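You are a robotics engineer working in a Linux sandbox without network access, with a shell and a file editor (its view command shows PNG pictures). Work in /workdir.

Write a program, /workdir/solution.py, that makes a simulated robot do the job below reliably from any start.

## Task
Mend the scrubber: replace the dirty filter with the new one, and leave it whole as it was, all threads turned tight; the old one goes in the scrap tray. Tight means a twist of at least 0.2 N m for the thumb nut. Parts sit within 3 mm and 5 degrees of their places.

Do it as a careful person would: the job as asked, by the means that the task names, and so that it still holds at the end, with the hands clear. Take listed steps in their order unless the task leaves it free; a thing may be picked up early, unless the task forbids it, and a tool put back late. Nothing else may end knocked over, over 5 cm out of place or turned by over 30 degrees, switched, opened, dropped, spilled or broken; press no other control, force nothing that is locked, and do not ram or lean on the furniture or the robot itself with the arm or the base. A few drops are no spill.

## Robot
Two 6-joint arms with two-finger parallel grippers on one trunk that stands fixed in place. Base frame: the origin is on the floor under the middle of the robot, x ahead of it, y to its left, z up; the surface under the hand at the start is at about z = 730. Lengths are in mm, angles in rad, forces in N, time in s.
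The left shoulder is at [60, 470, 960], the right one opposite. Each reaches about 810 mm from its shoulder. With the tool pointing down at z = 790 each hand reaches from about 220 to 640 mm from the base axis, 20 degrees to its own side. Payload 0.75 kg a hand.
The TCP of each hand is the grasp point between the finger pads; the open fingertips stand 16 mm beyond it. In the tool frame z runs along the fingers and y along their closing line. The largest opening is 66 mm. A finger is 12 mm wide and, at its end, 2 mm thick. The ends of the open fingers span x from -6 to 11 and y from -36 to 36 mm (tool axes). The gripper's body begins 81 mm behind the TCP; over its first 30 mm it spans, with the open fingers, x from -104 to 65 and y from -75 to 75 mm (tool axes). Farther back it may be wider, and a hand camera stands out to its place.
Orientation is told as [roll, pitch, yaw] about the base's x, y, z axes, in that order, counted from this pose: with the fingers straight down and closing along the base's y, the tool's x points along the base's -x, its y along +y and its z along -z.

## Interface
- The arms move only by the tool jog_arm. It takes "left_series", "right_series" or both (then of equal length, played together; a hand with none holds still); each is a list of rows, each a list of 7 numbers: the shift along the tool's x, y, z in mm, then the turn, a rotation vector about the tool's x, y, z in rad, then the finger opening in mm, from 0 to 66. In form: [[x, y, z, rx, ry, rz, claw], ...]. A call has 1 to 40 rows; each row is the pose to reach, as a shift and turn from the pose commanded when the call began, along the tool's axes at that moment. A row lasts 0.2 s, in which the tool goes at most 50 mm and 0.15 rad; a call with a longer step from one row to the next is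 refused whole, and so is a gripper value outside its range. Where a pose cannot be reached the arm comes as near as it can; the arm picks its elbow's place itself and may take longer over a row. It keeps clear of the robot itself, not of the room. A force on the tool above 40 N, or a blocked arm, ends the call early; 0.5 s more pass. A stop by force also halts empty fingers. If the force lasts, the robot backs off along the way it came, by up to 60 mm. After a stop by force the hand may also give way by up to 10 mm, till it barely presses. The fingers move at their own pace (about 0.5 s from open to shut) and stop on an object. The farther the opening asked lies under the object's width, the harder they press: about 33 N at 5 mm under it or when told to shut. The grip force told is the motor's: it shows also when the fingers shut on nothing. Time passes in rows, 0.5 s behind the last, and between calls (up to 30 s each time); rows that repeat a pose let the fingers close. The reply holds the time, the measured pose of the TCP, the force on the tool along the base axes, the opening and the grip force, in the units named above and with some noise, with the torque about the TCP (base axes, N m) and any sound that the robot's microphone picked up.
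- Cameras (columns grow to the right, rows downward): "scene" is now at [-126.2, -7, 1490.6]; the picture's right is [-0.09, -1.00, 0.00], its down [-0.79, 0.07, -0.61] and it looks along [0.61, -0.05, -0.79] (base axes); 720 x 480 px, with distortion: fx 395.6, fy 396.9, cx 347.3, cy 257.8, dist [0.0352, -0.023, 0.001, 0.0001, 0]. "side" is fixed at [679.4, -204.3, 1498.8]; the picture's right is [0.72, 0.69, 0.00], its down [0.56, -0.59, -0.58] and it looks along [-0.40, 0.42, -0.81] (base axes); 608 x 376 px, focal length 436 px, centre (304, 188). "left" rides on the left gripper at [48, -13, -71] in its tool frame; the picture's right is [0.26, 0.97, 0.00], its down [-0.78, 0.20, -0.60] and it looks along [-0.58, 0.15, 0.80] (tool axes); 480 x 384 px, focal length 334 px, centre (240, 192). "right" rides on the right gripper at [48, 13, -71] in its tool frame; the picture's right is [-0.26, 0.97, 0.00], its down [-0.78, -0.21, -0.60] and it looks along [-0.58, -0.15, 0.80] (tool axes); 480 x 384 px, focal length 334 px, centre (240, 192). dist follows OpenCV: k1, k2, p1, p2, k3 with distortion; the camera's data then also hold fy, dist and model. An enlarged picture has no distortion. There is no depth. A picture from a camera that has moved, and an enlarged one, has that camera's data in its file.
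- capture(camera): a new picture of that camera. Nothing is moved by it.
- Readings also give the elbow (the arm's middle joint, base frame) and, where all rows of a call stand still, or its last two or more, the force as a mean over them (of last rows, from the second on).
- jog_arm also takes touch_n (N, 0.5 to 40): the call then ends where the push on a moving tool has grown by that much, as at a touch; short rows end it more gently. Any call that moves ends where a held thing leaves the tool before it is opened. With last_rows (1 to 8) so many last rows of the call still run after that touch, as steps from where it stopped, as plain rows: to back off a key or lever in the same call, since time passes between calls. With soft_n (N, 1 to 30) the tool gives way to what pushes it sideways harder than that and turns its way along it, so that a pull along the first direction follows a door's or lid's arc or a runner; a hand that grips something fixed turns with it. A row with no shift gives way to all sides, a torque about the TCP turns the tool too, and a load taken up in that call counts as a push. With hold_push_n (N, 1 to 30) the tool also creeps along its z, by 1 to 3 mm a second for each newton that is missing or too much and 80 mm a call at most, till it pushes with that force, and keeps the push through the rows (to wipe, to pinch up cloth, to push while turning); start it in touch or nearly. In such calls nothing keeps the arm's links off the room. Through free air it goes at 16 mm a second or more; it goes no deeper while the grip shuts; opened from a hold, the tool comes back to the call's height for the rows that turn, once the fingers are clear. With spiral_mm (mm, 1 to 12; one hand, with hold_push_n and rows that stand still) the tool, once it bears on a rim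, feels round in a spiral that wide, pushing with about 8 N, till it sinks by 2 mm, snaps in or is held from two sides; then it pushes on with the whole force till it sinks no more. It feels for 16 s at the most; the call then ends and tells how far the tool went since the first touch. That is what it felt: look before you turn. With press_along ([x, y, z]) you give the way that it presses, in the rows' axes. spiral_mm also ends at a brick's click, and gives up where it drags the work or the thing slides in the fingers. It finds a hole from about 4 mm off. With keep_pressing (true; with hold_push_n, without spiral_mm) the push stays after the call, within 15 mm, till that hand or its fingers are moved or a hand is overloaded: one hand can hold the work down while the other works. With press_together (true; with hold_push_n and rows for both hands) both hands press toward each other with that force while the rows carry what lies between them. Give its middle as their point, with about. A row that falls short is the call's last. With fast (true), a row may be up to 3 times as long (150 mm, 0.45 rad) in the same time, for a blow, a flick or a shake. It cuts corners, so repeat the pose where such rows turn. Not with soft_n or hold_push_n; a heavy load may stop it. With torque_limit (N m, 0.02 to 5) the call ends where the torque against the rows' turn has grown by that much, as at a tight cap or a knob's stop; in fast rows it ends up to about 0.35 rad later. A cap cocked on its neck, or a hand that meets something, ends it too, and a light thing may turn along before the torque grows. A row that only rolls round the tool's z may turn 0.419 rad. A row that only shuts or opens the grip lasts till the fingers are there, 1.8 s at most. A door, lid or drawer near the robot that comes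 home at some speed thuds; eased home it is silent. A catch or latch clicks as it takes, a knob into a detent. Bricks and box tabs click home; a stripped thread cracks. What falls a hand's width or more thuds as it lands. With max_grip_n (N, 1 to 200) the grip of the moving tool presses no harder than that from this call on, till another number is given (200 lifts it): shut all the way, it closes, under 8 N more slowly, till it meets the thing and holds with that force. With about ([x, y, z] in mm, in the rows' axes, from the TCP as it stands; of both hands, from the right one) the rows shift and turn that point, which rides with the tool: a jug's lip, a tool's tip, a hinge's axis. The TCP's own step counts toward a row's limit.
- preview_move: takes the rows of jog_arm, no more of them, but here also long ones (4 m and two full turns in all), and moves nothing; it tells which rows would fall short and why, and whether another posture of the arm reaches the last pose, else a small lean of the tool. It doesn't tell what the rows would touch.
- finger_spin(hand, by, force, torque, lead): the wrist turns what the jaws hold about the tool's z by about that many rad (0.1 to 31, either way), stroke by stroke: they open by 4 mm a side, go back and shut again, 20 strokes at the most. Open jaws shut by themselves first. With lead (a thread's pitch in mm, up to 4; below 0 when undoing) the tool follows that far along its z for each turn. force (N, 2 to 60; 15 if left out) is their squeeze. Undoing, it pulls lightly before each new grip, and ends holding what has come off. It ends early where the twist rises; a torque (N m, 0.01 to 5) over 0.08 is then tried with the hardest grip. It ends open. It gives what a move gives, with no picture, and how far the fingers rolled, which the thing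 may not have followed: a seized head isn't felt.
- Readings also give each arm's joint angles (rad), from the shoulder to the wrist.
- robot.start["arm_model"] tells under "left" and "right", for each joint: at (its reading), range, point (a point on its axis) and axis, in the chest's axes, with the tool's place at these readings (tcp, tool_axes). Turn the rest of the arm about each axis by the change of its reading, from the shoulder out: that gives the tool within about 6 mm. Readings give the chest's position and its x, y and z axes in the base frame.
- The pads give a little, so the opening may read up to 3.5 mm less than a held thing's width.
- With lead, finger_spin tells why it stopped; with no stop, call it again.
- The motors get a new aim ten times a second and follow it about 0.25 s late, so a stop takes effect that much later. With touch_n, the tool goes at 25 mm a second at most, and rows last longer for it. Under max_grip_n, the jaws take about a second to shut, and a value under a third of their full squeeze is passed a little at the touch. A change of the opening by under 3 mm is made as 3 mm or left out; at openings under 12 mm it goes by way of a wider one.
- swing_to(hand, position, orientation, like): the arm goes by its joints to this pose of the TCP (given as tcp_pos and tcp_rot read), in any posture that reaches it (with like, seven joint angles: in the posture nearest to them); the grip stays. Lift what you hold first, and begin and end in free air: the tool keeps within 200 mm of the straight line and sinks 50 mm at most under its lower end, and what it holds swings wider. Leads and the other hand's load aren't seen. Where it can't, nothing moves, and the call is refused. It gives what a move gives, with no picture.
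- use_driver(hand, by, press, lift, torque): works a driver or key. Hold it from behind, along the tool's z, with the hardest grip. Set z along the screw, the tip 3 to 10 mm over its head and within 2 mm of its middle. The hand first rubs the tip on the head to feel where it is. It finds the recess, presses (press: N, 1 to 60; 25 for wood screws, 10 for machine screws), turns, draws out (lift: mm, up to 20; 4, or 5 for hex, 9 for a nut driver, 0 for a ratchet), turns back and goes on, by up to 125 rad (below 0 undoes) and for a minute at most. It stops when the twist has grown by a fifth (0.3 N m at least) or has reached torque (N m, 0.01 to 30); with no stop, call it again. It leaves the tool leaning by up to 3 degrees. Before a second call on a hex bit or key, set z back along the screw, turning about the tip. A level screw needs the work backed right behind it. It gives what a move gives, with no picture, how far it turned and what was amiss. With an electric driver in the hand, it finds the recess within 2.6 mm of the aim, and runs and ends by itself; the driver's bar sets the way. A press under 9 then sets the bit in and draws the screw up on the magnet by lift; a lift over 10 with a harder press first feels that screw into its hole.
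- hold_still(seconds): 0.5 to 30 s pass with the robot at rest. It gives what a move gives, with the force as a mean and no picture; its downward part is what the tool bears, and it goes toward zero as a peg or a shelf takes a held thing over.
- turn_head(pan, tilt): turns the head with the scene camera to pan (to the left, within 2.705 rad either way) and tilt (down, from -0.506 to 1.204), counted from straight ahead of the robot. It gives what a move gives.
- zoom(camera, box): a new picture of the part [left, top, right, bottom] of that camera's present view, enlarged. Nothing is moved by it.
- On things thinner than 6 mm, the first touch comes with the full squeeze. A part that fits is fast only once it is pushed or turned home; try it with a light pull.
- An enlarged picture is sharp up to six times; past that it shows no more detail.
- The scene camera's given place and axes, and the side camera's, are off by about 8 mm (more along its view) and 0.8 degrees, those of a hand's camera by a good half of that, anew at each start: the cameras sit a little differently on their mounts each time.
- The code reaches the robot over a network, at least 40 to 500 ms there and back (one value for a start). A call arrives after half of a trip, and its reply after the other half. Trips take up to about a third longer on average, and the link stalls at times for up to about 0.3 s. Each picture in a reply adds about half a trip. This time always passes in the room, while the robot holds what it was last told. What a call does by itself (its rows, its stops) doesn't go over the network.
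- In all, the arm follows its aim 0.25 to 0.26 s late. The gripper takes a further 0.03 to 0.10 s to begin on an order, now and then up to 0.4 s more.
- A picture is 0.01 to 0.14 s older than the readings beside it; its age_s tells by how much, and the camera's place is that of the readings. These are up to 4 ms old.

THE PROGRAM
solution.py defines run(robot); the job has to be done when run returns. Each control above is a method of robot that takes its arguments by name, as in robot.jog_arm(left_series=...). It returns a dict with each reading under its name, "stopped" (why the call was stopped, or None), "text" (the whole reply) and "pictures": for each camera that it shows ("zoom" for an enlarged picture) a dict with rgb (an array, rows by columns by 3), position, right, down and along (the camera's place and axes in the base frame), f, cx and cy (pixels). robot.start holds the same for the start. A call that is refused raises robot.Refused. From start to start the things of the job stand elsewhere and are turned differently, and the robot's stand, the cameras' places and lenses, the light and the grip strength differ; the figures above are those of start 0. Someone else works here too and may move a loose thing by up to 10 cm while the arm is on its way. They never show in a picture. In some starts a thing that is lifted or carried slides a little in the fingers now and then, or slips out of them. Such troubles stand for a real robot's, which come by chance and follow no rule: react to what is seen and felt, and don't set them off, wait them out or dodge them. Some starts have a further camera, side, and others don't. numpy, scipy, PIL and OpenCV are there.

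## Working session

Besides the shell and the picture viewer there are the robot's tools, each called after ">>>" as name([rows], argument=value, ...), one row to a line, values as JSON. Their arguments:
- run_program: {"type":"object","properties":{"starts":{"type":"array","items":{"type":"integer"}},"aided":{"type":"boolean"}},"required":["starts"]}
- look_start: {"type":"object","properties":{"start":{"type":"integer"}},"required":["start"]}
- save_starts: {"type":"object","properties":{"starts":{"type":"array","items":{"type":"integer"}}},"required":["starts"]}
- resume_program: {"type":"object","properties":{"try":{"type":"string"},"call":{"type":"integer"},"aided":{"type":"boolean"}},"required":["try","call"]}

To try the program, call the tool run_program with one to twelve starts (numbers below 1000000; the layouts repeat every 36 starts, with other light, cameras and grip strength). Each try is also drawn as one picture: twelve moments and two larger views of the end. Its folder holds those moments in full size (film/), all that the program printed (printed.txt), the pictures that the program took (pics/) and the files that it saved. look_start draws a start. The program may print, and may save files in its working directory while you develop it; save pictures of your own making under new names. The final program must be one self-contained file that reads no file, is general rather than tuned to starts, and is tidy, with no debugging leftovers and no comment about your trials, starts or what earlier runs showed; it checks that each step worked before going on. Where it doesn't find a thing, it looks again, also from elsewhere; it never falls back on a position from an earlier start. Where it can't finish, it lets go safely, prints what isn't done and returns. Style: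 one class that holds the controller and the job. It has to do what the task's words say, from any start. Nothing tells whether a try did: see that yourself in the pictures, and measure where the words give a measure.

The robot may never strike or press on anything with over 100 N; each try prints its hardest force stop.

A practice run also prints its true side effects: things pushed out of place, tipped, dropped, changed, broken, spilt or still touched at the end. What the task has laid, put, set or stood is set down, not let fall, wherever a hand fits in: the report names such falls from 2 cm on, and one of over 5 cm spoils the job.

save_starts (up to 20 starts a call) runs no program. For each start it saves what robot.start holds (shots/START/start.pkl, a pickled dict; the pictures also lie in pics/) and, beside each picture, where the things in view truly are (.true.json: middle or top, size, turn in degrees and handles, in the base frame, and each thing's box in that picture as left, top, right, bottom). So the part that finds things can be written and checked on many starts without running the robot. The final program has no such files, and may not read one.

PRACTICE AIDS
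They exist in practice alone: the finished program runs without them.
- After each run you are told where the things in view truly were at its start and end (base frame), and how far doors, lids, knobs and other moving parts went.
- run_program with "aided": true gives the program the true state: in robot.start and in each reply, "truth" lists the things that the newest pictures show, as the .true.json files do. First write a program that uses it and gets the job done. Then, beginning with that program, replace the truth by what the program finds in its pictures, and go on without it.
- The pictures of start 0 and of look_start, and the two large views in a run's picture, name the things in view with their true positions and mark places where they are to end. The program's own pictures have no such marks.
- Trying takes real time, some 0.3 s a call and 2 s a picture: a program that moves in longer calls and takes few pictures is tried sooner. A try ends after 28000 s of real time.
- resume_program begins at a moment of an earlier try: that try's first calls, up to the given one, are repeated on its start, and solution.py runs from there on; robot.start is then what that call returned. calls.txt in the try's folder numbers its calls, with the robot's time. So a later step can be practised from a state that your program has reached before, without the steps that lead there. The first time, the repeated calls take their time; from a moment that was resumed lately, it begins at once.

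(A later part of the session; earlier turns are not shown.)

```bash
cd /workdir/dev && cat see.py eye.py
```

```text
from types import SimpleNamespace

import cv2
import numpy as np
from scipy.spatial.transform import Rotation


def turn(vector):
    return Rotation.from_rotvec(vector).as_matrix()


def turn_of(matrix):
    return Rotation.from_matrix(matrix).as_rotvec()


def frame(rotation=np.eye(3), position=(0, 0, 0)):
    pose = np.eye(4)
    pose[:3, :3], pose[:3, 3] = rotation, position
    return pose


def apply(pose, points):
    return np.asarray(points) @ pose[:3, :3].T + pose[:3, 3]


inv = np.linalg.inv


def level(yaw, position=(0, 0, 0)):
    return frame(turn([0, 0, yaw]), position)


def shift(x=0.0, y=0.0, z=0.0):
    return frame(position=(x, y, z))


def hanging(yaw, position=(0, 0, 0)):
    """A pose of the tool with the fingers straight down."""
    return frame(turn([0, 0, yaw]) @ np.diag([-1.0, 1.0, -1.0]), position)


def yaw_of(pose):
    return np.arctan2(-pose[0, 1], pose[1, 1])


def tilt_of(pose):
    return np.arccos(np.clip(pose[2, 2], -1, 1))


def wrapped(angle, period=2 * np.pi):
    return (angle + period / 2) % period - period / 2


def misfit(goal, pose):
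    """The shift and the turn that lead from the pose to the goal."""
    return np.r_[goal[:3, 3] - pose[:3, 3], turn_of(goal[:3, :3] @ pose[:3, :3].T)]


def nudged(pose, step):
    return frame(turn(step[3:]) @ pose[:3, :3], pose[:3, 3] + step[:3])


def camera_of(picture):
    axes = np.array([picture['right'], picture['down'], picture['along']]).T
    return frame(Rotation.from_matrix(axes).as_matrix(), picture['position'])


def pixels(picture, points):
    """Pixel indices of points given in the camera's frame."""
    flat = points[..., :2] / np.maximum(points[..., 2:], 1.0)
    return flat * picture['f'] + (picture['cx'] - 0.5, picture['cy'] - 0.5)


def ring(x, a, b, r, z, step=2.0):
    """Points and tangents round a level, rounded rectangle of half sides a, b (a circle if a = b = r)."""
    rows = []
    for k in range(4):
        u, v = (b, a) if k % 2 else (a, b)
        n, m = int(2 * (v - r) / step), max(int(1.6 * r / step), 4 if r == a else 2)
        side = [(u, (v - r) * ((2 * i + 1) / n - 1), 0, 1) for i in range(n)]
        bend = [(u - r + r * np.cos(t), v - r + r * np.sin(t), -np.sin(t), np.cos(t))
                for t in (np.arange(m) + 0.5) * np.pi / 2 / m]
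        rows += [((px + 1j * py) * 1j ** k + x, (tx + 1j * ty) * 1j ** k) for px, py, tx, ty in side + bend]
    p, t = np.array(rows).T
    return np.c_[p.real, p.imag, np.full(len(p), z), t.real, t.imag, np.zeros(len(p))]


def hidden(solids, points, eye):
    """Which points lie behind one of the solids as seen from the eye."""
    ray = eye - points
    ray /= np.linalg.norm(ray, axis=1)[:, None]
    q = points[:, None] + np.r_[0.6, 1.2, 2:30:1.5, 30:120:3][:, None] * ray[:, None]
    out = np.zeros(len(points), bool)
    for x, a, b, r, z0, z1 in solids:
        out |= ((beyond(q, x, a, b, r) < -0.1) & (q[..., 2] > z0 - 0.01) & (q[..., 2] < z1 - 0.01)).any(1)
    return out


def outline(shape, eye):
    """The edges of a shape that show from the eye: rows of a point and its tangent."""
    levels = {s[:4] + (z,) for s in shape['solids'] for z in s[4:]} | set(shape['marks'])
    parts = [ring(*level) for level in sorted(levels)]
    for x, a, b, r, z0, z1 in shape['solids']:
        rim = ring(x, a, b, r, z0, 0.25)
        facing = (eye[0] - rim[:, 0]) * rim[:, 4] - (eye[1] - rim[:, 1]) * rim[:, 3] > 0
        for p in rim[facing != np.roll(facing, 1)]:
            parts += [[[p[0], p[1], z, 0, 0, 1]] for z in np.arange(z0 + 1, z1 - 0.5, 2)]
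    edges = np.vstack(parts)
    return edges[~hidden(shape['solids'], edges[:, :3], eye)]


def in_view(picture, uv, margin=3):
    """Which pixels lie in the picture and are not masked."""
    h, w = picture['rgb'].shape[:2]
    inside = (uv[..., 0] > margin) & (uv[..., 0] < w - 1 - margin) & (uv[..., 1] > margin) & (uv[..., 1] < h - 1 - margin)
    if 'mask' in picture:
        inside &= ~picture['mask'][np.clip(uv[..., 1], 0, h - 1).astype(int), np.clip(uv[..., 0], 0, w - 1).astype(int)]
    return inside


def edge_gaps(picture, pose, edges, reach):
    """How far the picture's edges lie from the drawn ones, and how that changes with the pose."""
    if 'soft' not in picture:
        picture['soft'] = cv2.GaussianBlur(picture['rgb'].astype(np.float32), (0, 0), 0.7)
    points = apply(pose, edges[:, :3])
    uv = pixels(picture, points)
    along = pixels(picture, points + 0.1 * edges[:, 3:] @ pose[:3, :3].T) - uv
    along /= np.linalg.norm(along, axis=1)[:, None] + 1e-9
    normal = along[:, ::-1] * (1, -1)
    steps = np.arange(-reach - 1.5, reach + 1.6, 0.5)
    line = uv[:, None] + steps[:, None] * normal[:, None]
    profile = sum(cv2.remap(picture['soft'], (line + k * along[:, None]).astype(np.float32), None, cv2.INTER_LINEAR,
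                            borderMode=cv2.BORDER_REPLICATE) for k in (-1.2, 0, 1.2)) / 3
    slope, steps = np.linalg.norm(profile[:, 2:] - profile[:, :-2], axis=2), steps[1:-1]
    a, b, c = slope[:, :-2], slope[:, 1:-1], slope[:, 2:]
    merit = np.sqrt(b) * np.exp(-0.5 * (steps[1:-1] / (0.8 * reach)) ** 2) * ((b >= a) & (b >= c))
    i, k = np.arange(len(uv)), merit.argmax(1)
    a, b, c = a[i, k], b[i, k], c[i, k]
    gap = steps[k + 1] + 0.25 * (a - c) / np.minimum(a - 2 * b + c, -1e-6)
    seen = in_view(picture, uv)
    weight = seen * (merit[i, k] > 0) * np.clip((b - 2.5) / 6, 0, 1)
    grad = np.c_[normal, -(normal * points[:, :2]).sum(1) / points[:, 2]] * picture['f'] / points[:, 2:]
    return np.where(weight > 0, gap, 0), weight, np.c_[grad, np.cross(points - pose[:3, 3], grad)], seen


def refine(picture, pose, edges, guess, spread, reaches=(6, 4, 3, 2, 2, 1.5)):
    """Fits a pose (camera's frame) to the picture's edges; spread holds the doubts of the guess in its own axes."""
    axes = np.kron(np.eye(2), guess[:3, :3])
    stiff = axes / np.square(spread) @ axes.T
    for reach in reaches:
        gap, weight, slope, seen = edge_gaps(picture, pose, edges, reach)
        step, noise = np.zeros(6), max(0.45, reach / 3.5)
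        for _ in range(6):
            w = weight / (1 + ((gap - slope @ step) / (1.5 * noise)) ** 2) ** 2 / (2 * noise) ** 2
            firmness = slope.T @ (slope * w[:, None])
            step = np.linalg.solve(firmness + stiff, slope.T @ (w * gap) - stiff @ misfit(pose, guess))
        pose = nudged(pose, step)
    good = weight * np.exp(-((gap - slope @ step) / 0.8) ** 2)
    return SimpleNamespace(pose=pose, share=good.sum() / max(seen.sum(), 0.3 * len(seen)), good=good, edges=edges,
                           firmness=firmness)


def edge_field(picture, blur):
    """Local edge direction as a doubled angle, nearly independent of contrast."""
    if picture.get('field') is None:
        image = cv2.GaussianBlur(np.sqrt(picture['rgb'].astype(np.float32) + 10), (0, 0), 1.0)
        g = cv2.Sobel(image, -1, 1, 0) + 1j * cv2.Sobel(image, -1, 0, 1)
        field = (g * g).sum(2) / ((abs(g) ** 2).sum(2) + 6.0)
        if 'mask' in picture:
            field[picture['mask']] = 0
        picture['field'] = np.dstack([field.real, field.imag]).astype(np.float32)
    return cv2.GaussianBlur(picture['field'], (0, 0), blur)


def rate(picture, field, rotations, positions, edges):
    """How well the edges agree with the picture for each of many poses (camera's frame)."""
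    scores, (f, cx, cy) = [], (float(picture[key]) for key in ('f', 'cx', 'cy'))
    points, tangents = edges[:, :3].T.astype(np.float32), edges[:, 3:].T.astype(np.float32)
    for i in range(0, len(positions), 4000):
        turned = rotations[i:i + 4000].astype(np.float32)
        p, t = turned @ points + positions[i:i + 4000, :, None].astype(np.float32), turned @ tangents
        x, y = p[:, 0] / p[:, 2], p[:, 1] / p[:, 2]
        dx, dy = t[:, 0] - x * t[:, 2], t[:, 1] - y * t[:, 2]
        seen = cv2.remap(field, x * f + (cx - 0.5), y * f + (cy - 0.5), cv2.INTER_LINEAR)
        scores.append(((seen[..., 0] * (dy * dy - dx * dx) - seen[..., 1] * 2 * dx * dy) / (dx * dx + dy * dy + 1e-6)).mean(1))
    return np.concatenate(scores)


def anneal(picture, pose, edges, spread, count=1200, seed=0):
    """Random search round a pose; spread holds the doubts along and about the thing's own axes."""
    rng, spread = np.random.default_rng(seed), np.array(spread, float)
    scale = picture['f'] / np.linalg.norm(pose[:3, 3])
    edges = edges[::max(1, len(edges) // 130)]
    offsets = rng.normal(size=(3 * count, 6)) * spread
    jitter = max(spread[:3].max() * scale / 2.5, 2.5)
    share = 0.4
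    while True:
        rotations, positions = pose[:3, :3] @ turn(offsets[:, 3:]), apply(pose, offsets[:, :3])
        score = rate(picture, edge_field(picture, jitter), rotations, positions, edges)
        score -= 0.006 * score.max() * np.square(offsets / spread).sum(1)
        best = np.argsort(-score)[:count // 15]
        if jitter < 1.5:
            return [frame(rotations[i], positions[i]) for i in best[:12:4]]
        kept = offsets[rng.choice(best, count)]
        offsets = kept + 0.35 * (offsets[rng.choice(best, count)] - offsets[rng.choice(best, count)]) + rng.normal(size=(count, 6)) * spread * share * 0.3
        jitter, share = jitter * 0.8, share * 0.8


def locate(picture, guess, shape, spread):
    """The pose of a shape in the camera's frame, searched for round a guess."""
    def fit_from(pose, *reaches):
        return refine(picture, pose, outline(shape, inv(pose)[:3, 3]), guess, spread, *reaches)

    starts = [guess] + anneal(picture, guess, outline(shape, inv(guess)[:3, 3]), spread)
    return fit_from(max(map(fit_from, starts), key=lambda fit: fit.share).pose, (3, 2, 1.5))


def beyond(points, x, a, b, r):
    """How far points lie outside a rounded rectangle, seen from above (below zero inside)."""
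    u, v = abs(points[..., 0] - x) - a + r, abs(points[..., 1]) - b + r
    return np.hypot(np.maximum(u, 0), np.maximum(v, 0)) + np.minimum(np.maximum(u, v), 0) - r


def grid(a, b, step):
    """Level points round the origin, out to the half sides a and b."""
    x, y = np.meshgrid(np.arange(-(a // step), a // step + 1) * step, np.arange(-(b // step), b // step + 1) * step)
    return np.dstack([x, y, 0 * x])


def likeness(tones, tone, slack):
    return np.exp(-0.5 * np.square((tones - tone) / slack).sum(-1))


def coloured_spots(picture, plane, half_sides, thing, count=4):
    """Poses on a plane (camera's frame) where the picture has the colour and the pattern of the thing's top, with scores."""
    points = grid(*half_sides, 2.0)
    uv = pixels(picture, apply(plane @ shift(z=thing.height), points)).astype(np.float32)
    soft = cv2.GaussianBlur(picture['rgb'], (0, 0), 0.6 * picture['f'] / np.linalg.norm(plane[:3, 3]))
    logs, seen = np.log(cv2.remap(soft, uv, None, cv2.INTER_LINEAR) + 12.0), in_view(picture, uv)
    tones, wood = np.dstack([logs.mean(2), logs[..., 0] - logs[..., 1], logs[..., 1] - logs[..., 2]]), np.array(WOOD)
    for _ in range(3):
        weight = likeness(tones, wood, (0.4, 0.1, 0.1)) * seen + 1e-12
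        wood = (tones * weight[..., None]).sum((0, 1)) / weight.sum()
    like = likeness(tones - wood, thing.tone, (0.4, 0.17, 0.22)) * seen
    bare = np.maximum(like, likeness(tones, wood, (0.3, 0.1, 0.1)))

    def mean_over(patch, image=like):
        return cv2.filter2D(image.astype(np.float32), -1, patch / max(patch.sum(), 1), borderType=cv2.BORDER_CONSTANT)

    yaws, scores = np.arange(1 if thing.round else 18) * np.pi / 18, []
    for yaw in yaws:
        near = apply(level(-yaw), grid(thing.face[1] * 1.4 + 10, thing.face[1] * 1.4 + 10, 2.0))
        face, window = beyond(near, *thing.face), beyond(near, *thing.window)
        ends = [mean_over((face < -1) & (window > 1) & (side * near[..., 0] >= 0)) for side in (-1, 1)]
        scores.append(np.minimum(*ends) * (1 - mean_over(window < -2, bare)) * (1 - 0.7 * mean_over((face > 2) & (face < 10))))
    best, turns, spots = np.max(scores, 0), np.argmax(scores, 0), []
    for _ in range(count):
        at = np.unravel_index(best.argmax(), best.shape)
        spots.append((best[at], plane @ level(yaws[turns[at]], points[at])))
        best[np.linalg.norm(points - points[at], axis=2) < thing.width] = 0
    return spots
    # The eyes

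    def mount(self, arm, state=None):
        return nudged(arm.mount, (self.state if state is None else state)[arm.index + 6:arm.index + 12])

    def eye(self, arm, q, state):
        return self.forward(arm, q + state[arm.index:arm.index + 6])[0] @ self.mount(arm, state)

    def masked(self, picture, *clouds):
        """A copy of the picture without the parts that these clouds of points (camera's frame) cover."""
        mask = np.zeros(picture['rgb'].shape[:2], np.uint8)
        for cloud in clouds:
            cv2.fillConvexPoly(mask, cv2.convexHull(pixels(picture, cloud).astype(np.int32)), 1)
        mask = cv2.dilate(mask, np.ones((7, 7), np.uint8)) > 0
        return {**picture, 'mask': mask | picture.get('mask', False), 'field': None}

    def snap(self, arm):
        """A picture of a hand's camera, with the joint readings at it and the fingers masked."""
        picture = dict(self.call('capture', camera=arm.hand)['pictures'][arm.hand])
        picture['q'] = self.joints_for(arm, camera_of(picture) @ inv(arm.told_mount), arm.q, 0.002)
        picture['eye'] = self.eye(arm, picture['q'], self.state)
        fingers = [np.vstack([finger_corners(self.read(arm, 'finger_gap'), side, back) for back in (0, 60)]) for side in (-1, 1)]
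        return self.masked(picture, *(apply(inv(arm.mount), finger) for finger in fingers))

    def overview(self, camera, plane, half_sides):
        """An enlarged picture of a level area, from the scene camera or the side camera."""
        whole = self.scene if camera == 'scene' else self.robot.start['pictures'][camera]
        corners = np.array([(x * half_sides[0], y * half_sides[1], z) for x in (-1, 1) for y in (-1, 1) for z in (0, 60)])
        uv = np.clip(pixels(whole, apply(inv(camera_of(whole)) @ plane, corners)), 0, whole['rgb'].shape[1::-1])
        box = [int(edge) for edge in (*uv.min(0), *uv.max(0))]
        picture = dict(self.call('zoom', camera=camera, box=box)['pictures']['zoom'])
        picture['eye'] = shift(*self.scene_shift * (camera == 'scene')) @ camera_of(picture)
        return picture

    def view(self, arm, pose, height, swing=0.0):
        """Brings a hand's camera to look at a place, from the side of the arm's shoulder but for the swing."""
        self.rest(self.right if arm is self.left else self.left)
        way = pose[:2, 3] - arm.points[0, :2]
        yaw, back = np.arctan2(way[1], way[0]) + swing, max(30, np.linalg.norm(way) - 560)
        self.travel(arm, hanging(yaw, (*pose[:2, 3] - back * np.array([np.cos(yaw), np.sin(yaw)]), self.state[26] + height)))

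    def shape_of(self, thing):
        if thing is not self.scrubber:
            return thing.shape
        solids, marks, z = list(thing.shape['solids']), thing.shape['marks'], self.stack_top([])
        for layer in self.layers:
            solids += [(*solid[:4], solid[4] + z, solid[5] + z) for solid in layer.shape['solids']]
            marks, z = [(*layer.window, layer.height + z)], z + layer.height
        for nut in self.nuts:
            if nut.stud:
                solids += [(nut.stud, *solid[1:4], solid[4] + z + nut.rise, solid[5] + z + nut.rise) for solid in nut.shape['solids']]
                marks = marks + [(nut.stud, *mark[1:4], mark[4] + z + nut.rise) for mark in nut.shape['marks']]
        solids += [(*disc(3, x), z, STUD_TOP - 1) for x in (-STUD, STUD) if x not in [nut.stud for nut in self.nuts]]
        return dict(solids=solids, marks=marks)

    def stack_top(self, layers):
        return self.scrubber.shape['solids'][-1][5] + sum(layer.height for layer in layers)

    def on_stack(self, x=0.0, z=0.0):
        return self.scrubber.pose @ shift(x, 0, self.stack_top(self.layers) + z)

    def note_scrubber(self, state):
        self.state, self.scrubber.pose = state, level(state[27], state[24:27])

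    def sight(self, arm, picture=None):
        """Finds the scrubber as it should be, and learns its place and the arm's errors; tells whether it was there."""
        picture = picture or self.snap(arm)
        if arm.load:
            picture = self.masked(picture, apply(inv(self.mount(arm)) @ arm.held, skin(arm.load)))
        drift = np.zeros(len(self.state))
        drift[arm.index:arm.index + 6], drift[24:] = 0.0006, (0.5, 0.5, 0, 0.005)
        self.doubt += np.diag(drift ** 2)

        def expected(state):
            return inv(self.eye(arm, picture['q'], state)) @ level(state[27], state[24:27])

        def slopes(state):
            pose = expected(state)
            return np.array([misfit(expected(state + 1e-4 * unit), pose) for unit in np.eye(len(state))]).T / 1e-4

        guess, slope = expected(self.state), slopes(self.state)
        axes = np.kron(np.eye(2), guess[:3, :3])
        spread = np.sqrt(np.diag(axes.T @ slope @ self.doubt @ slope.T @ axes)) + np.repeat([1.5, 0.008], 3)
        fit = locate(picture, guess, self.shape_of(self.scrubber), spread)
        noise = 4 * inv(fit.firmness + np.eye(6) * 1e-3) + np.diag(np.repeat([0.3, 0.003], 3) ** 2)
        state = self.state
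        for _ in range(3):
            slope = slopes(state)
            error, weight = misfit(fit.pose, expected(state)) + slope @ (state - self.state), inv(slope @ self.doubt @ slope.T + noise)
            gain = self.doubt @ slope.T @ weight
            state = self.state + gain @ error
        self.surprise = error @ weight @ error
        if fit.share < self.scrubber.share or self.surprise > 50:
            return False
        self.doubt -= gain @ slope @ self.doubt
        self.note_scrubber(state)
        return True

    def sight_again(self):
        """Looks at the scrubber from other sides, ready to find it shifted; tells whether it was there."""
        for swing in (0, 1.2, -1.2):
            self.view(self.left, self.scrubber.pose, 150, swing)
            if self.sight(self.left):
                return True
            self.doubt[24:, 24:] += np.diag([6, 6, 0, 0.06]) ** 2
        return False

    def look(self, arm, thing, spread):
        """Finds a loose thing near its noted pose with a hand's camera; tells whether it was there."""
        picture = self.snap(arm)
        spread = (*spread[:5], 0.001 if thing.round else spread[5])
        fit = locate(picture, inv(picture['eye']) @ thing.pose, thing.shape, spread)
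        thing.lost = fit.share < thing.share
        if not thing.lost:
            pose = picture['eye'] @ fit.pose
            thing.pose = level(yaw_of(pose), pose[:3, 3]) if tilt_of(pose) < 0.04 else pose
        return not thing.lost

    def check_hold(self, arm, picture=None):
        """Measures how the hand holds its load; tells whether the load could be made out."""
        picture, thing = picture or self.snap(arm), arm.load
        for slack in (1, 3):
            spread = np.array((2, 1, 2, 0.02, 0.06, 0.001) if thing.round else (4, 1.2, 3, 0.03, 0.06, 0.03))
            fit = locate(picture, inv(self.mount(arm)) @ arm.held, thing.shape, spread * (slack, 1, slack, 1, slack, 1))
            if fit.share > thing.share:
                arm.held = self.mount(arm) @ fit.pose
                return True
        self.grip(arm, 0)
        return False

    def nut_rise(self, nut):
        """How far the nut on its stud is seen to stand over the fan, or None."""
        picture = self.snap(self.left)
        seat = inv(picture['eye']) @ self.on_stack(nut.stud)
        fit = locate(picture, seat @ shift(z=nut.rise), nut.shape, (0.8, 0.8, 2.5, 0.01, 0.01, 0.001))
        return (inv(seat) @ fit.pose)[2, 3] if fit.share > nut.share else None

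    def spots(self, picture, thing, plane, half_sides):
        """Poses on a level area where the picture seems to show the thing, the likeliest first."""
        eye, found = picture['eye'], []
        others = [other for other in self.things[2:] if other is not thing and other.pose is not None and not other.lost]
        for score, pose in coloured_spots(picture, inv(eye) @ plane, half_sides, thing):
            taken = thing is not self.tray and any(beyond(apply(inv(other.pose) @ eye, pose[:3, 3]), *other.face) < 0 for other in others)
            if score > 0.12 and not taken:
                fit = locate(picture, pose, self.shape_of(thing), (4, 4, 1, 0.005, 0.005, 0.001 if thing.round else 0.08))
                found.append(SimpleNamespace(pose=level(yaw_of(eye @ fit.pose), (eye @ fit.pose)[:3, 3]), merit=score * fit.share))
        for spot in found:
            if thing.pose is not None and np.cos(yaw_of(spot.pose) - yaw_of(thing.pose)) < 0:
                spot.pose = spot.pose @ level(np.pi)
        return sorted(found, key=lambda spot: -spot.merit)

    def find_scrubber(self):
        """Finds the scrubber on the table, and learns the errors of both arms and of the scene camera by it."""
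        area, doubt = (shift(430, 40, self.state[26]), (250, 400)), self.doubt.copy()
        for camera, pan in (('scene', 0.05), ('side', 0.05), ('scene', 0.45), ('scene', -0.35)):
            if camera not in self.robot.start['pictures']:
                continue
            self.call('turn_head', pan=pan, tilt=0.95)
            self.scene = self.call('capture', camera='scene')['pictures']['scene']
            for spot in self.spots(self.overview(camera, *area), self.scrubber, *area):
                if spot.merit < 0.13:
                    continue
                self.doubt = doubt.copy()
                self.note_scrubber(np.r_[np.zeros(24), spot.pose[:2, 3], area[0][2, 3], wrapped(yaw_of(spot.pose) + np.pi / 2, np.pi) - np.pi / 2])
                if self.survey(self.left, (1.8, 190), (0.3, 150), (-1.3, 140)) >= 2:
                    self.survey(self.right, (0.4, 200), (-0.3, 170))
                    self.rest(self.right)
                    self.scene_shift = (self.scrubber.pose - spot.pose)[:3, 3] * (camera == 'scene')
                    return
                self.rest(self.left)
        raise RuntimeError('the scrubber was not found')

    def survey(self, arm, *views):
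        """Sights the scrubber from several sides and heights; tells how often it was seen."""
        seen = 0
        for swing, height in views:
            self.view(arm, self.scrubber.pose, height, swing)
            seen += self.sight(arm)
        return seen

    def board(self):
        """The middle and the half sides of the part of the board that lies before the leaflet."""
        return self.scrubber.pose @ shift(y=-45), (240, 190)

    def glance(self, *things):
        """Notes where the scene camera now sees these things; those that it does not see keep their places."""
        picture = self.overview('scene', *self.board())
        for thing in things:
            spots = self.spots(picture, thing, *self.board())
            if spots and spots[0].merit > 0.17:
                thing.pose, thing.lost = spots[0].pose, False

    def outlooks(self):
        """Pictures of the board, from the fixed cameras first and then from the hands."""
        for camera in ('scene', 'side'):
            if camera in self.robot.start['pictures']:
                for arm in self.arms:
                    self.rest(arm)
                yield self.overview(camera, *self.board())
        for x, y in ((0, 0), (-130, 40), (-130, -110), (0, -120), (130, -110), (130, 40)):
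            place = self.scrubber.pose @ shift(x, y)
            self.view(self.nearest_arm(place), place, 180)
            yield self.snap(self.nearest_arm(place))

    def nearest_arm(self, pose):
        left, right = (np.linalg.norm(pose[:2, 3] - arm.points[0, :2]) for arm in self.arms)
        return self.left if left < max(right, 620) else self.right

    def search(self, thing):
        """Finds a thing that is not where it was noted."""
        for picture in self.outlooks():
            for spot in self.spots(picture, thing, *self.board())[:2]:
                thing.pose, arm = spot.pose, self.nearest_arm(spot.pose)
                self.view(arm, thing.pose, 110)
                if self.look(arm, thing, FAR) or self.look(arm, thing, ASKEW):
                    return
        raise RuntimeError(f'the {thing.name} was not found')
```

```bash
cd /workdir/dev && cat job.py
```

```text
    # Room for the hands

    def room(self, points, skip):
        """How far these points keep from the leaflet, from what is beside the board and from all things but one."""
        local = apply(inv(self.scrubber.pose), points)
        x, y, z = local.T
        gaps = [0.8 * (148 + 0.72 * z - y), np.maximum(285 - abs(x), z - 77), np.maximum(beyond(local, *BRACKETS), z - 8)]
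        for thing in self.things:
            if thing is not skip and thing.pose is not None and not thing.lost:
                local = apply(inv(thing.pose), points)
                for *rim, _, top in self.shape_of(thing)['solids']:
                    aside = abs(beyond(local, *rim) + 1.5) - 1.5 if thing is self.tray else beyond(local, *rim)
                    gaps.append(np.maximum(aside, 2.5 * (local[:, 2] - top)))
        return np.min(gaps)

    def opening(self, thing):
        return min(thing.width + 15, 66)

    def hold_for(self, thing, lean=0.0, along=0.0):
        """The tool's pose, in the thing's frame, that grips it."""
        tips = shift(along, 0, thing.height - thing.depth) @ hanging(0) @ frame(turn([0, lean, 0]))
        return tips @ shift(-0.4 if thing.round else -3, 0, -TIP)

    def plan_grasp(self, thing):
        """Chooses the arm, the lean and the hold for a loose thing, and turns its noted pose to face that hand."""
        turns = [level(yaw) for yaw in np.arange(0, 6.2, np.pi / 4 if thing.round else np.pi)]
        hand, plans = hand_points(self.opening(thing)), []
        for lean in (0, 0.15, -0.15, 0.3, -0.3, 0.45, 0.6):
            for arm in self.arms:
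                poses = [thing.pose @ turned for turned in turns]
                for pose in sorted(poses, key=lambda pose: abs(self.posture(arm, pose @ self.hold_for(thing, lean))[5])):
                    for along in (0,) if thing.round else (0, -14, 14):
                        hold = self.hold_for(thing, lean, along)
                        cost = self.shortfall(arm, pose @ hold) + 3 * max(4 - self.room(apply(pose @ hold, hand), thing), 0)
                        if cost == 0:
                            thing.pose = pose
                            return arm, lean, hold
                        plans.append((cost + 10 * abs(lean), pose, (arm, lean, hold)))
        _, thing.pose, plan = min(plans, key=lambda entry: entry[0])
        return plan

    def free_place(self, arm, blocked):
        """A free place on the board for the hand's load, as near to its wish as can be, that the left hand reaches."""
        thing, points = arm.load, grid(180, 195, 7.5).reshape(-1, 3)
        hand, places = apply(inv(arm.held), hand_points(self.opening(thing))), []
        for point in sorted(points[points[:, 1] < 60], key=lambda point: np.linalg.norm(point[:2] - thing.wish)):
            for yaw in (0.5, 1, 0, -0.5):
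                place = self.scrubber.pose @ level(yaw * np.pi, point)
                body = apply(place, skin(thing))
                if (np.linalg.norm(place[:2, 3] - self.left.points[0, :2]) > 580 or body[:, 0].min() < 212
                        or apply(inv(self.scrubber.pose), body)[:, 1].min() < -215
                        or any(np.linalg.norm((place - other)[:2, 3]) < 60 for other in blocked)
                        or self.in_tray(place, -20)):
                    continue
                cost = 3 * max(16 - self.room(body, thing), 0)
                if cost < 30:
                    cost += 3 * max(10 - self.room(apply(place, hand), thing), 0)
                if cost < 30:
                    places.append((cost + self.shortfall(arm, place @ inv(arm.held)), place))
                    if places[-1][0] == 0:
                        return place
        if not places:
            raise RuntimeError(f'there is no room for the {thing.name}')
        return min(places, key=lambda entry: entry[0])[1]

    def in_tray(self, pose, margin):
        return self.tray.pose is not None and beyond((inv(self.tray.pose) @ pose)[:3, 3], *self.tray.face) < -margin

    # Taking and leaving

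    def expect(self, done, otherwise):
        if not done:
            raise InterruptedError(otherwise)

    def open_for(self, arm, thing):
        arm.gap = arm.opening = self.opening(thing)

    def close_on(self, arm, thing, pose):
        """Grips the thing that stands at this pose and takes it as the hand's load."""
        self.expect(abs(self.grip(arm, 0) + 1 - thing.width) < 4, f'the fingers did not close on the {thing.name}')
        arm.load, arm.held, thing.pose = thing, inv(self.tool(arm)) @ pose, None

    def load_pose(self, arm):
        return self.tool(arm) @ arm.held

    def pick(self, thing):
        """Takes a loose thing with the hand that suits it best."""
        if thing.lost or thing.pose is None:
            self.search(thing)
        arm, lean, hold = self.plan_grasp(thing)
        self.rest(self.right if arm is self.left else self.left)
        self.open_for(arm, thing)
        self.travel(arm, shift(z=65) @ thing.pose @ shift(x=60 * lean - 30) @ hold)
        self.expect(self.look(arm, thing, FAR), f'the {thing.name} is no longer where it was')
        self.settle(arm, shift(z=26) @ thing.pose @ hold, 2, 4, 0.03)
        self.expect(self.look(arm, thing, NEAR), f'the {thing.name} is no longer where it was')
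        self.settle(arm, shift(z=22) @ thing.pose @ hold, 2, 6, 0.03)
        self.move(arm, thing.pose @ hold, pace=4, touch_n=18)
        self.expect((self.tool(arm) - thing.pose @ hold)[2, 3] < 6, f'something is in the way of the fingers at the {thing.name}')
        self.settle(arm, thing.pose @ hold, 1.5, 2, 0.03, 0.03)
        self.close_on(arm, thing, thing.pose)
        self.move(arm, shift(z=15) @ self.tool(arm), pace=5)
        self.check_hold(arm)
        return arm

    def set_down(self, arm, place):
        """Lowers the load onto a place and lets go; tells whether the way down was free."""
        goal = place @ inv(arm.held)
        self.travel(arm, shift(z=34) @ goal)
        self.check_hold(arm)
        goal = place @ inv(arm.held)
        self.settle(arm, shift(z=30) @ goal, 3, 6, 0.04)
        for _ in range(3):
            self.lower(arm, shift(z=-8) @ goal, 7, 2.5)
            if (self.load_pose(arm) - place)[2, 3] < 5:
                self.let_go(arm)
                return True
            self.move(arm, shift(z=6) @ self.tool(arm), pace=3)
        self.move(arm, shift(z=50) @ goal, pace=8)
        return False

    def let_go(self, arm):
        self.open_for(arm, self.release(arm))
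        self.grip(arm, arm.gap)
        self.move(arm, shift(z=34) @ self.tool(arm), pace=7)

    def set_aside(self, arm):
        """Sets the load down on a free place of the board."""
        thing, blocked = arm.load, []
        for _ in range(4):
            self.glance(self.tray, *[self.new] * (self.new is not thing and self.new not in self.layers))
            place = self.free_place(arm, blocked)
            if self.set_down(arm, place):
                self.expect(self.look(arm, thing, NEAR), f'the {thing.name} is not where it was set down')
                return
            blocked.append(place)
        raise RuntimeError(f'the {thing.name} could not be set down')

    def scrap(self, arm):
        """Lays the load in the middle of the scrap tray."""
        thing = arm.load
        self.glance(self.tray)
        if self.tray.lost or self.tray.pose is None:
            self.search(self.tray)
        places = [self.tray.pose @ level(yaw, (0, 0, 4)) for yaw in (0, np.pi)]
        place = min(places, key=lambda place: self.shortfall(arm, place @ inv(arm.held)) + abs(self.posture(arm, place @ inv(arm.held))[5]))
        if not self.set_down(arm, place):
            self.tray.lost = True
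            raise InterruptedError('something is in the way in the scrap tray')
        self.expect(self.look(arm, thing, NEAR), f'the {thing.name} is not where it was set down')
        self.view(self.left, self.scrubber.pose, 150)
        self.sight(self.left)
        self.glance(self.tray)
        self.expect(self.in_tray(thing.pose, 25) and tilt_of(thing.pose) < 0.1, f'the {thing.name} does not lie in the scrap tray')

    # The layers

    def take_off(self, part):
        """Draws the top layer off the studs."""
        arm, hold = self.left, self.hold_for(part)
        self.rest(self.right)
        self.open_for(arm, part)
        tips = STUD_TOP - self.stack_top(self.layers)
        self.travel(arm, self.on_stack(z=tips + 36 - part.height) @ hold)
        self.sight(arm)
        self.settle(arm, self.on_stack(z=20 - part.height) @ hold, 1.5, 4, 0.02)
        if not self.sight(arm):
            self.expect(not self.sight_again(), 'the scrubber has shifted')
            raise RuntimeError('the scrubber does not look as it should')
        self.settle(arm, self.on_stack(z=-part.height) @ hold, 1.0, 2)
        self.close_on(arm, part, self.on_stack(z=-part.height))
        self.layers.pop()
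        self.check_hold(arm)
        self.draw_off(arm)
        self.check_hold(arm)
        return arm

    def height_on_studs(self, arm):
        return (inv(self.on_stack()) @ self.load_pose(arm))[2, 3]

    def draw_off(self, arm):
        """Lifts the layer in the hand along the studs until it is over their tips."""
        for _ in range(10):
            height = self.height_on_studs(arm)
            if height > STUD_TOP - self.stack_top(self.layers) + 6:
                return
            self.move(arm, self.on_stack(z=height + 14) @ inv(arm.held), pace=3)
        raise InterruptedError(f'the {arm.load.name} does not come off the studs')

    def sits_well(self, arm):
        """Whether the left hand holds its load straight and deep enough to fit it."""
        off = self.hold_for(arm.load) @ arm.held
        return arm is self.left and tilt_of(off) < 0.1 and off[2, 3] > -4 and (not arm.load.round or np.hypot(*off[:2, 3]) < 3)

    def put_on(self, arm):
        """Finds the studs with the layer in the hand, slides it down them and leaves it on the stack."""
        part, tips = arm.load, STUD_TOP - self.stack_top(self.layers)

        def goal(z, aside=0j):
            return self.on_stack(z=z) @ shift(aside.real, aside.imag) @ inv(arm.held)

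        self.travel(arm, goal(tips + 22))
        for aside in self.stud_shift + DABS:
            self.expect(self.check_hold(arm) and self.sits_well(arm), f'the {part.name} has slid in the fingers')
            self.settle(arm, goal(tips + 5, aside), 0.6, 2.5, 0.006, 0.015)
            self.lower(arm, goal(tips - 9, aside))
            if self.height_on_studs(arm) < tips - 3.5:
                break
            self.move(arm, goal(tips + 5, aside), pace=3)
        else:
            self.set_aside(arm)
            self.sight_again()
            raise InterruptedError(f'the {part.name} did not find the studs')
        entered = inv(self.on_stack()) @ self.load_pose(arm)
        aside = entered[0, 3] + 1j * entered[1, 3]
        for push in (8, 8, 10, 10, 12, 14, 16, 18):
            if self.height_on_studs(arm) > 1.5:
                self.lower(arm, goal(max(self.height_on_studs(arm) - 20, -6), aside), push, 2.5)
        self.check_hold(arm)
        if self.height_on_studs(arm) > 3:
            self.draw_off(arm)
            raise InterruptedError(f'the {part.name} sticks on the studs')
        self.stud_shift = (self.stud_shift + aside) / 3
        self.let_go(arm)
        self.layers.append(part)
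        if not (self.sight(arm) or self.sight_again()):
            self.layers.pop().lost = True
            raise InterruptedError(f'the {part.name} does not sit on the stack')
        part.pose = None

    # The nuts

    def over_nut(self, nut, x, rise, reading):
        """The left tool's pose that grips a nut on a stud while the last joint has this reading."""
        pose = self.on_stack(x, rise) @ self.hold_for(nut)
        return pose @ level(self.posture(self.left, pose)[5] - reading)

    def reach_nut(self, nut, reading):
        """Brings the open left hand round a nut that is on its stud."""
        arm = self.left
        self.rest(self.right)
        self.open_for(arm, nut)
        self.travel(arm, self.over_nut(nut, nut.stud, nut.rise + 30, reading))
        self.settle(arm, self.over_nut(nut, nut.stud, nut.rise + 14, reading), 2, 3)
        if not self.sight(arm):
            self.expect(not self.sight_again(), 'the scrubber has shifted')
            raise RuntimeError('the scrubber does not look as it should')
        self.settle(arm, self.over_nut(nut, nut.stud, nut.rise, reading), 1, 2)

    def stroke(self, nut, to, **options):
        """Grips the nut and turns the last joint to this reading; tells whether it got there."""
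        arm, start = self.left, self.left.q[5]
        done = self.roll(arm, to, 0, **options)
        if self.read(arm, 'finger_gap') < nut.width - 9:
            self.lose(nut)
        nut.rise = max(nut.rise + (arm.q[5] - start) * PITCH / (2 * np.pi), 0)
        return done

    def regrip(self, nut, reading):
        """Opens, turns back, sees how high the nut stands and follows it."""
        self.roll(self.left, reading, self.opening(nut))
        rise = self.nut_rise(nut)
        if rise is None and (rise := self.nut_rise(nut)) is None:
            self.lose(nut)
        nut.rise = (nut.rise + rise) / 2
        self.settle(self.left, self.over_nut(nut, nut.stud, nut.rise, reading), 1.5, 2.5, 0.1, 0.03)

    def lose(self, nut):
        nut.pose, nut.stud, nut.lost = self.on_stack(nut.stud), None, True
        raise InterruptedError(f'the {nut.name} is not on its stud')

    def unscrew(self, nut):
        """Turns a nut off its stud and keeps it in the hand."""
        arm, x = self.left, nut.stud
        self.reach_nut(nut, -STROKE)
        for _ in range(16):
            self.stroke(nut, STROKE, max_grip_n=200)
            if nut.rise > THREAD + 0.4:
                arm.load, arm.held, nut.stud = nut, inv(self.hold_for(nut)), None
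                self.move(arm, shift(z=7) @ self.tool(arm), pace=2)
                picture = self.snap(arm)
                self.check_hold(arm, picture)
                if self.sight(arm, picture):
                    return arm
                self.lower(arm, shift(z=-7) @ self.tool(arm))
                arm.load, nut.stud, nut.rise = None, x, THREAD - 1
            self.regrip(nut, -STROKE)
        raise InterruptedError(f'the {nut.name} does not come off')

    def start_nut(self, arm, x):
        """Sets the nut in the hand on the tip of a stud and gives it a first turn."""
        nut = arm.load

        def goal(z):
            tool = self.over_nut(nut, x, z, STROKE)
            return shift(*(self.on_stack(x, z) - tool @ arm.held)[:3, 3]) @ tool

        def measure():
            picture = self.snap(arm)
            self.expect(self.check_hold(arm, picture) and self.sits_well(arm), f'the {nut.name} has slid in the fingers')
            self.sight(arm, picture)
            return (inv(self.on_stack(x)) @ self.load_pose(arm))[:3, 3]

        self.travel(arm, goal(35))
        for _ in range(6):
            self.settle(arm, goal(14), 1.5, 3)
            measure()
            self.settle(arm, goal(12), 0.6, 2.5)
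            self.lower(arm, goal(1))
            *aside, rise = measure()
            if np.hypot(*aside) < 1.6 and rise < THREAD + 3:
                arm.load, nut.stud, nut.rise = None, x, THREAD + 0.5
                self.stroke(nut, -STROKE, max_grip_n=12)
                self.regrip(nut, STROKE)
                return
            self.move(arm, goal(14), pace=3)
        raise InterruptedError(f'the {nut.name} did not find its stud')

    def run_down(self, nut):
        """Turns a started nut down to the fan with a light grip."""
        for _ in range(13):
            if nut.rise < 0.7:
                return
            self.stroke(nut, -STROKE, max_grip_n=12, torque_limit=0.12)
            self.regrip(nut, STROKE)
        self.set_aside(self.unscrew(nut))
        raise InterruptedError(f'the {nut.name} did not run down its thread')

    def tighten(self, nut):
        """Turns a nut with the full grip, in ever smaller steps, until the twist shows that it is tight."""
        arm = self.left
        for _ in range(4):
            self.grip(arm, 0)
            twists, firm_since = [0.1, 0.1], None
            while arm.q[5] > 0.3 - STROKE:
                by = np.clip(0.9 * (TIGHT - max(twists[-2:])), 0.035, 0.25)
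                self.play_rows(arm, [level(by / 2)] + [level(by)] * 2)
                arm.aim[5] = arm.q[5]
                twists.append(self.read(arm, 'moment')[2])
                twist, best = np.mean(twists[-2:]), np.convolve(twists, (0.5, 0.5)).max()
                firm_since = firm_since or twist > TIGHT / 2 and len(twists)
                if twist > TIGHT or firm_since and len(twists) > firm_since + 20 and best > TIGHT - 0.05:
                    self.grip(arm, self.opening(nut))
                    nut.rise = 0.0
                    rise = self.nut_rise(nut)
                    if rise is not None and rise > 1.5:
                        nut.rise = rise
                        self.reach_nut(nut, -STROKE)
                        self.set_aside(self.unscrew(nut))
                        raise InterruptedError(f'the {nut.name} bound on its thread')
                    self.move(arm, shift(z=34) @ self.tool(arm), pace=7)
                    return
                if firm_since and len(twists) > firm_since + 20:
                    break
            self.regrip(nut, STROKE)
        raise RuntimeError(f'the {nut.name} could not be turned tight')

    # The job

    def take(self, thing):
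        """The arm that holds the thing, after taking it from wherever it is."""
        for arm in self.arms:
            if arm.load is thing:
                return arm
        if thing.stud:
            return self.unscrew(thing)
        return self.take_off(thing) if thing in self.layers else self.pick(thing)

    def take_to_fit(self, thing):
        """Gets the thing straight into the left hand, by way of the board where that needs a new grip."""
        for _ in range(4):
            arm = self.take(thing)
            if self.sits_well(arm):
                return arm
            self.set_aside(arm)
        raise InterruptedError(f'the {thing.name} does not sit well in the hand')

    def fasten(self, nut, x):
        if nut.stud:
            self.reach_nut(nut, STROKE)
        else:
            self.start_nut(self.take_to_fit(nut), x)
        self.run_down(nut)
        self.tighten(nut)

    def prepare(self):
        for arm in self.arms:
            self.rest(arm)
        self.find_scrubber()

    def finish(self):
        if not self.sight_again():
            raise RuntimeError('the scrubber does not look whole')
        self.glance(self.tray)
        for arm in self.arms:
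            self.rest(arm)

    def steps(self):
        left, right = self.nuts
        return [('find the scrubber', self.prepare),
                ('take off the left nut', lambda: self.set_aside(self.take(left))),
                ('take off the right nut', lambda: self.set_aside(self.take(right))),
                ('take off the fan', lambda: self.set_aside(self.take(self.fan))),
                ('take off the cartridge', lambda: self.set_aside(self.take(self.cartridge))),
                ('lay the dirty filter in the scrap tray', lambda: self.scrap(self.take(self.old))),
                ('fit the new filter', lambda: self.put_on(self.take_to_fit(self.new))),
                ('fit the cartridge', lambda: self.put_on(self.take_to_fit(self.cartridge))),
                ('fit the fan', lambda: self.put_on(self.take_to_fit(self.fan))),
                ('tighten the left nut', lambda: self.fasten(left, -STUD)),
                ('tighten the right nut', lambda: self.fasten(right, STUD)),
                ('check the work', self.finish)]

    def back_off(self):
        """Opens hands that have no load and lifts them off the work."""
        for arm in self.arms:
            if self.tool(arm)[2, 3] < self.state[26] + 135:
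                if not arm.load:
                    self.grip(arm, arm.opening)
                self.move(arm, shift(z=40) @ self.tool(arm), pace=4)

    def attempt(self, step):
        for tries in range(8):
            try:
                if tries:
                    self.back_off()
                return step()
            except InterruptedError as trouble:
                print(f'Trying again: {trouble}.')
        raise RuntimeError('it went wrong too often')

    def give_up(self):
        """Sets down what the hands hold and takes them out of the way."""
        for action in (self.back_off, lambda: [self.set_aside(arm) for arm in self.arms if arm.load],
                       lambda: [self.rest(arm) for arm in self.arms]):
            try:
                action()
            except (InterruptedError, RuntimeError, self.robot.Refused) as trouble:
                print(f'While letting go: {trouble}.')

    def run(self):
        steps = self.steps()
        for index, (_, step) in enumerate(steps):
            try:
                self.attempt(step)
            except (RuntimeError, self.robot.Refused) as trouble:
                self.give_up()
                print(f'Stopped because {trouble}. Not done: {"; ".join(name for name, _ in steps[index:])}.')
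                return
        print('The scrubber has its new filter, both nuts are tight and the dirty filter lies in the scrap tray.')
```

```bash
cd /workdir/dev && cat devmain.py m.py; cat t6.py; ls /workdir /workdir/runs
```

```text
import pickle, os, time, traceback
np.set_printoptions(precision=1, suppress=True, linewidth=200)
NAMES = {'air scrubber base': 'base', 'scrap tray': 'tray', 'scrubber fan': 'fan', 'carbon cartridge': 'cart', 'dirty filter': 'old', 'filter': 'new', 'thumb nut': 'nut'}
LOG, TRUTH, COUNT, LASTFIT, SHOWN, LINES = [], {}, [0], [None], {}, []
_locate, _print = locate, print
def print(*a): LINES.append('>>> ' + ' '.join(map(str, a))); _print('%d' % COUNT[0], *a)
def locate(picture, guess, shape, spread):
    fit = _locate(picture, guess, shape, spread)
    LASTFIT[0] = fit; fit.off = misfit(inv(guess) @ fit.pose, np.eye(4)) * [1, 1, 1, 57.3, 57.3, 57.3]; fit.id = len([1 for l in LOG if l[0] == 'fit'])
    LOG.append(('fit', dict(fit=vars(fit), guess=guess, shape=shape, spread=spread, call=COUNT[0], pic={k: (np.packbits(v) if k == 'mask' else v) for k, v in picture.items() if k not in ('soft', 'field', 'rgb')}), {}))
    return fit
def fs():
    f = LASTFIT[0]; return '#%d %.2f %s' % (f.id, f.share, f.off)
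def ps(p): return '%s y%.0f t%.1f' % (p[:3, 3], np.degrees(yaw_of(p)), np.degrees(tilt_of(p)))
D = [1, 1, 1, 57.3, 57.3, 57.3]
class Dev(Job):
    depth = 0
    def say(self, *a): LINES.append(' '.join(map(str, ('%d t%.0f' % (COUNT[0], self.reply['time']), *a))))
    def call(self, name, **arguments):
        reply = super().call(name, **arguments); COUNT[0] += 1
        LOG.append((name, arguments, {k: v for k, v in reply.items() if k != 'pictures'}))
        if reply.get('stopped'): self.say('STOP', reply['stopped'][:110])
        for w in ('thud', 'crack', 'click'):
            if w in reply.get('text', ''): self.say('SOUND', w)
        if reply.get('truth'): self.truths(reply['truth'])
        return reply
    def truths(self, truth):
        out = []
        for n, short in NAMES.items():
            now = [(*map(int, t['centre']), int(t['yaw']), int(t['tilt'])) for t in truth if t['name'] == n]
            new = [v for v in now if not any(abs(np.subtract(v, w)).max() <= 1 for w in SHOWN.get(n, []))]
            if new: out.append('%s %s' % (short, ' '.join(','.join(map(str, v)) for v in new))); SHOWN[n] = now if len(now) > 1 or short != 'nut' else (SHOWN.get(n, []) + now)[-2:]
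        if out: self.say('   TRUE', '; '.join(out))
    def sight(self, arm, *a, **k):
        r = super().sight(arm, *a, **k)
        self.say('sight', arm.hand, r, fs(), 's%.0f' % self.surprise, self.state[24:27], '%.1f' % np.degrees(self.state[27]), np.round(self.bias(arm) * 1e3).astype(int)); return r
    def look(self, arm, thing, *a, **k):
        r = super().look(arm, thing, *a, **k); self.say('look', arm.hand, thing.name, r, fs(), ps(thing.pose)); return r
    def check_hold(self, arm, *a, **k):
        r = super().check_hold(arm, *a, **k); off = self.hold_for(arm.load) @ arm.held
        self.say('hold', arm.load.name, r, fs(), misfit(off, np.eye(4)) * D); return r
    def nut_rise(self, nut):
        r = super().nut_rise(nut); self.say('rise', r if r is None else round(r, 2), 'exp %.2f' % nut.rise, fs()); return r
    def spots(self, picture, thing, *a):
        r = super().spots(picture, thing, *a); self.say('spots', thing.name, '; '.join('%.2f %s' % (s.merit, ps(s.pose)) for s in r)); return r
    def plan_grasp(self, thing):
        r = super().plan_grasp(thing); self.say('plan', thing.name, r[0].hand, r[1], r[2][:3, 3], ps(thing.pose)); return r
    def free_place(self, arm, *a):
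        r = super().free_place(arm, *a); self.say('place', arm.load.name, ps(r)); return r
    def settle(self, arm, goal, *a, **k):
        n = COUNT[0]; self.depth += 1
        try: r = super().settle(arm, goal, *a, **k)
        finally: self.depth -= 1
        if COUNT[0] > n: self.say('settle', COUNT[0] - n, r, misfit(goal, self.tool(arm)) * D)
        return r
    def move(self, arm, *goals, **k):
        r = super().move(arm, *goals, **k)
        if not self.depth and k.get('pace', 22) < 7: self.say('move', 'press' * k.get('pressing', 0), self.tool(arm)[:3, 3], misfit(goals[-1], self.tool(arm)) * D, self.read(arm, 'wrist_force'))
        return r
    def play_rows(self, arm, aims, **k):
        r = super().play_rows(arm, aims, **k)
        if all(abs(a[:3, 3]).max() < 1e-9 for a in aims) and arm.gap < 20: self.say('roll', 'J7 %.3f' % arm.q[5], 'gap', self.read(arm, 'finger_gap'), self.read(arm, 'grasp_force'), 'F', self.read(arm, 'wrist_force'), 'M', self.read(arm, 'moment')[2], self.tool(arm)[:3, 3])
        return r
    def steps(self):
        out = []
        for i, (name, step) in list(enumerate(super().steps()))[FIRST:LAST + 1]:
            def wrapped_step(i=i, name=name, step=step):
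                self.say('=====', i, name)
                pickle.dump((COUNT[0], {k: v for k, v in vars(self).items() if k != 'robot'}), open('ck_%d_%d.pkl' % (i, COUNT[0]), 'wb'))
                return step()
            out.append((name, wrapped_step))
        return out
def run(robot):
    if RESUME:
        j = Dev.__new__(Dev); COUNT[0], d = pickle.load(open(RESUME, 'rb')); vars(j).update(d); j.robot = robot
    else:
        j = Dev(robot); j.truths(robot.start.get('truth', []))
    try: j.run()
    except Exception: print(traceback.format_exc())
    finally:
        print('t', j.reply['time'], 'cpu %.0f' % time.process_time())
        pickle.dump(LOG, open('log.pkl', 'wb')); open('trace.txt', 'w').write('\n'.join(LINES) + '\n')
RESUME, FIRST, LAST = None, 0, 11
from col import *
import lib
lib.camera_mount=lambda p,told,g: told
for s in (3,7,27,9):
  st=pickle.load(open('../shots/%d/start.pkl'%s,'rb')); j=Job(SimpleNamespace(start=st)); a=j.left
  if s==3: print(a.points,a.axes,a.limits,a.at,a.straight,a.home)
  for b in (0.28,0.2,0.12,0.05):
    lib.BEND=b; out=[]
    for p in ((430,-1,846),(430,-1,853),(480,49,846),(430,35,790)):
        g=hanging(0,p); q=j.posture(a,g); out.append(np.degrees(np.linalg.norm(misfit(g,j.tool(a,q))[3:])))
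    print(s,b,np.array(out),q)
/workdir:
dev
pics
runs
shots
solution.py
start0

/workdir/runs:
003_start0
004_start0
005_start3
006_start1
006_start3
007_start3
008_start3
009_start3
010_start0
011_start0
012_start0
013_start36
013_start39
013_start43
013_start63
```

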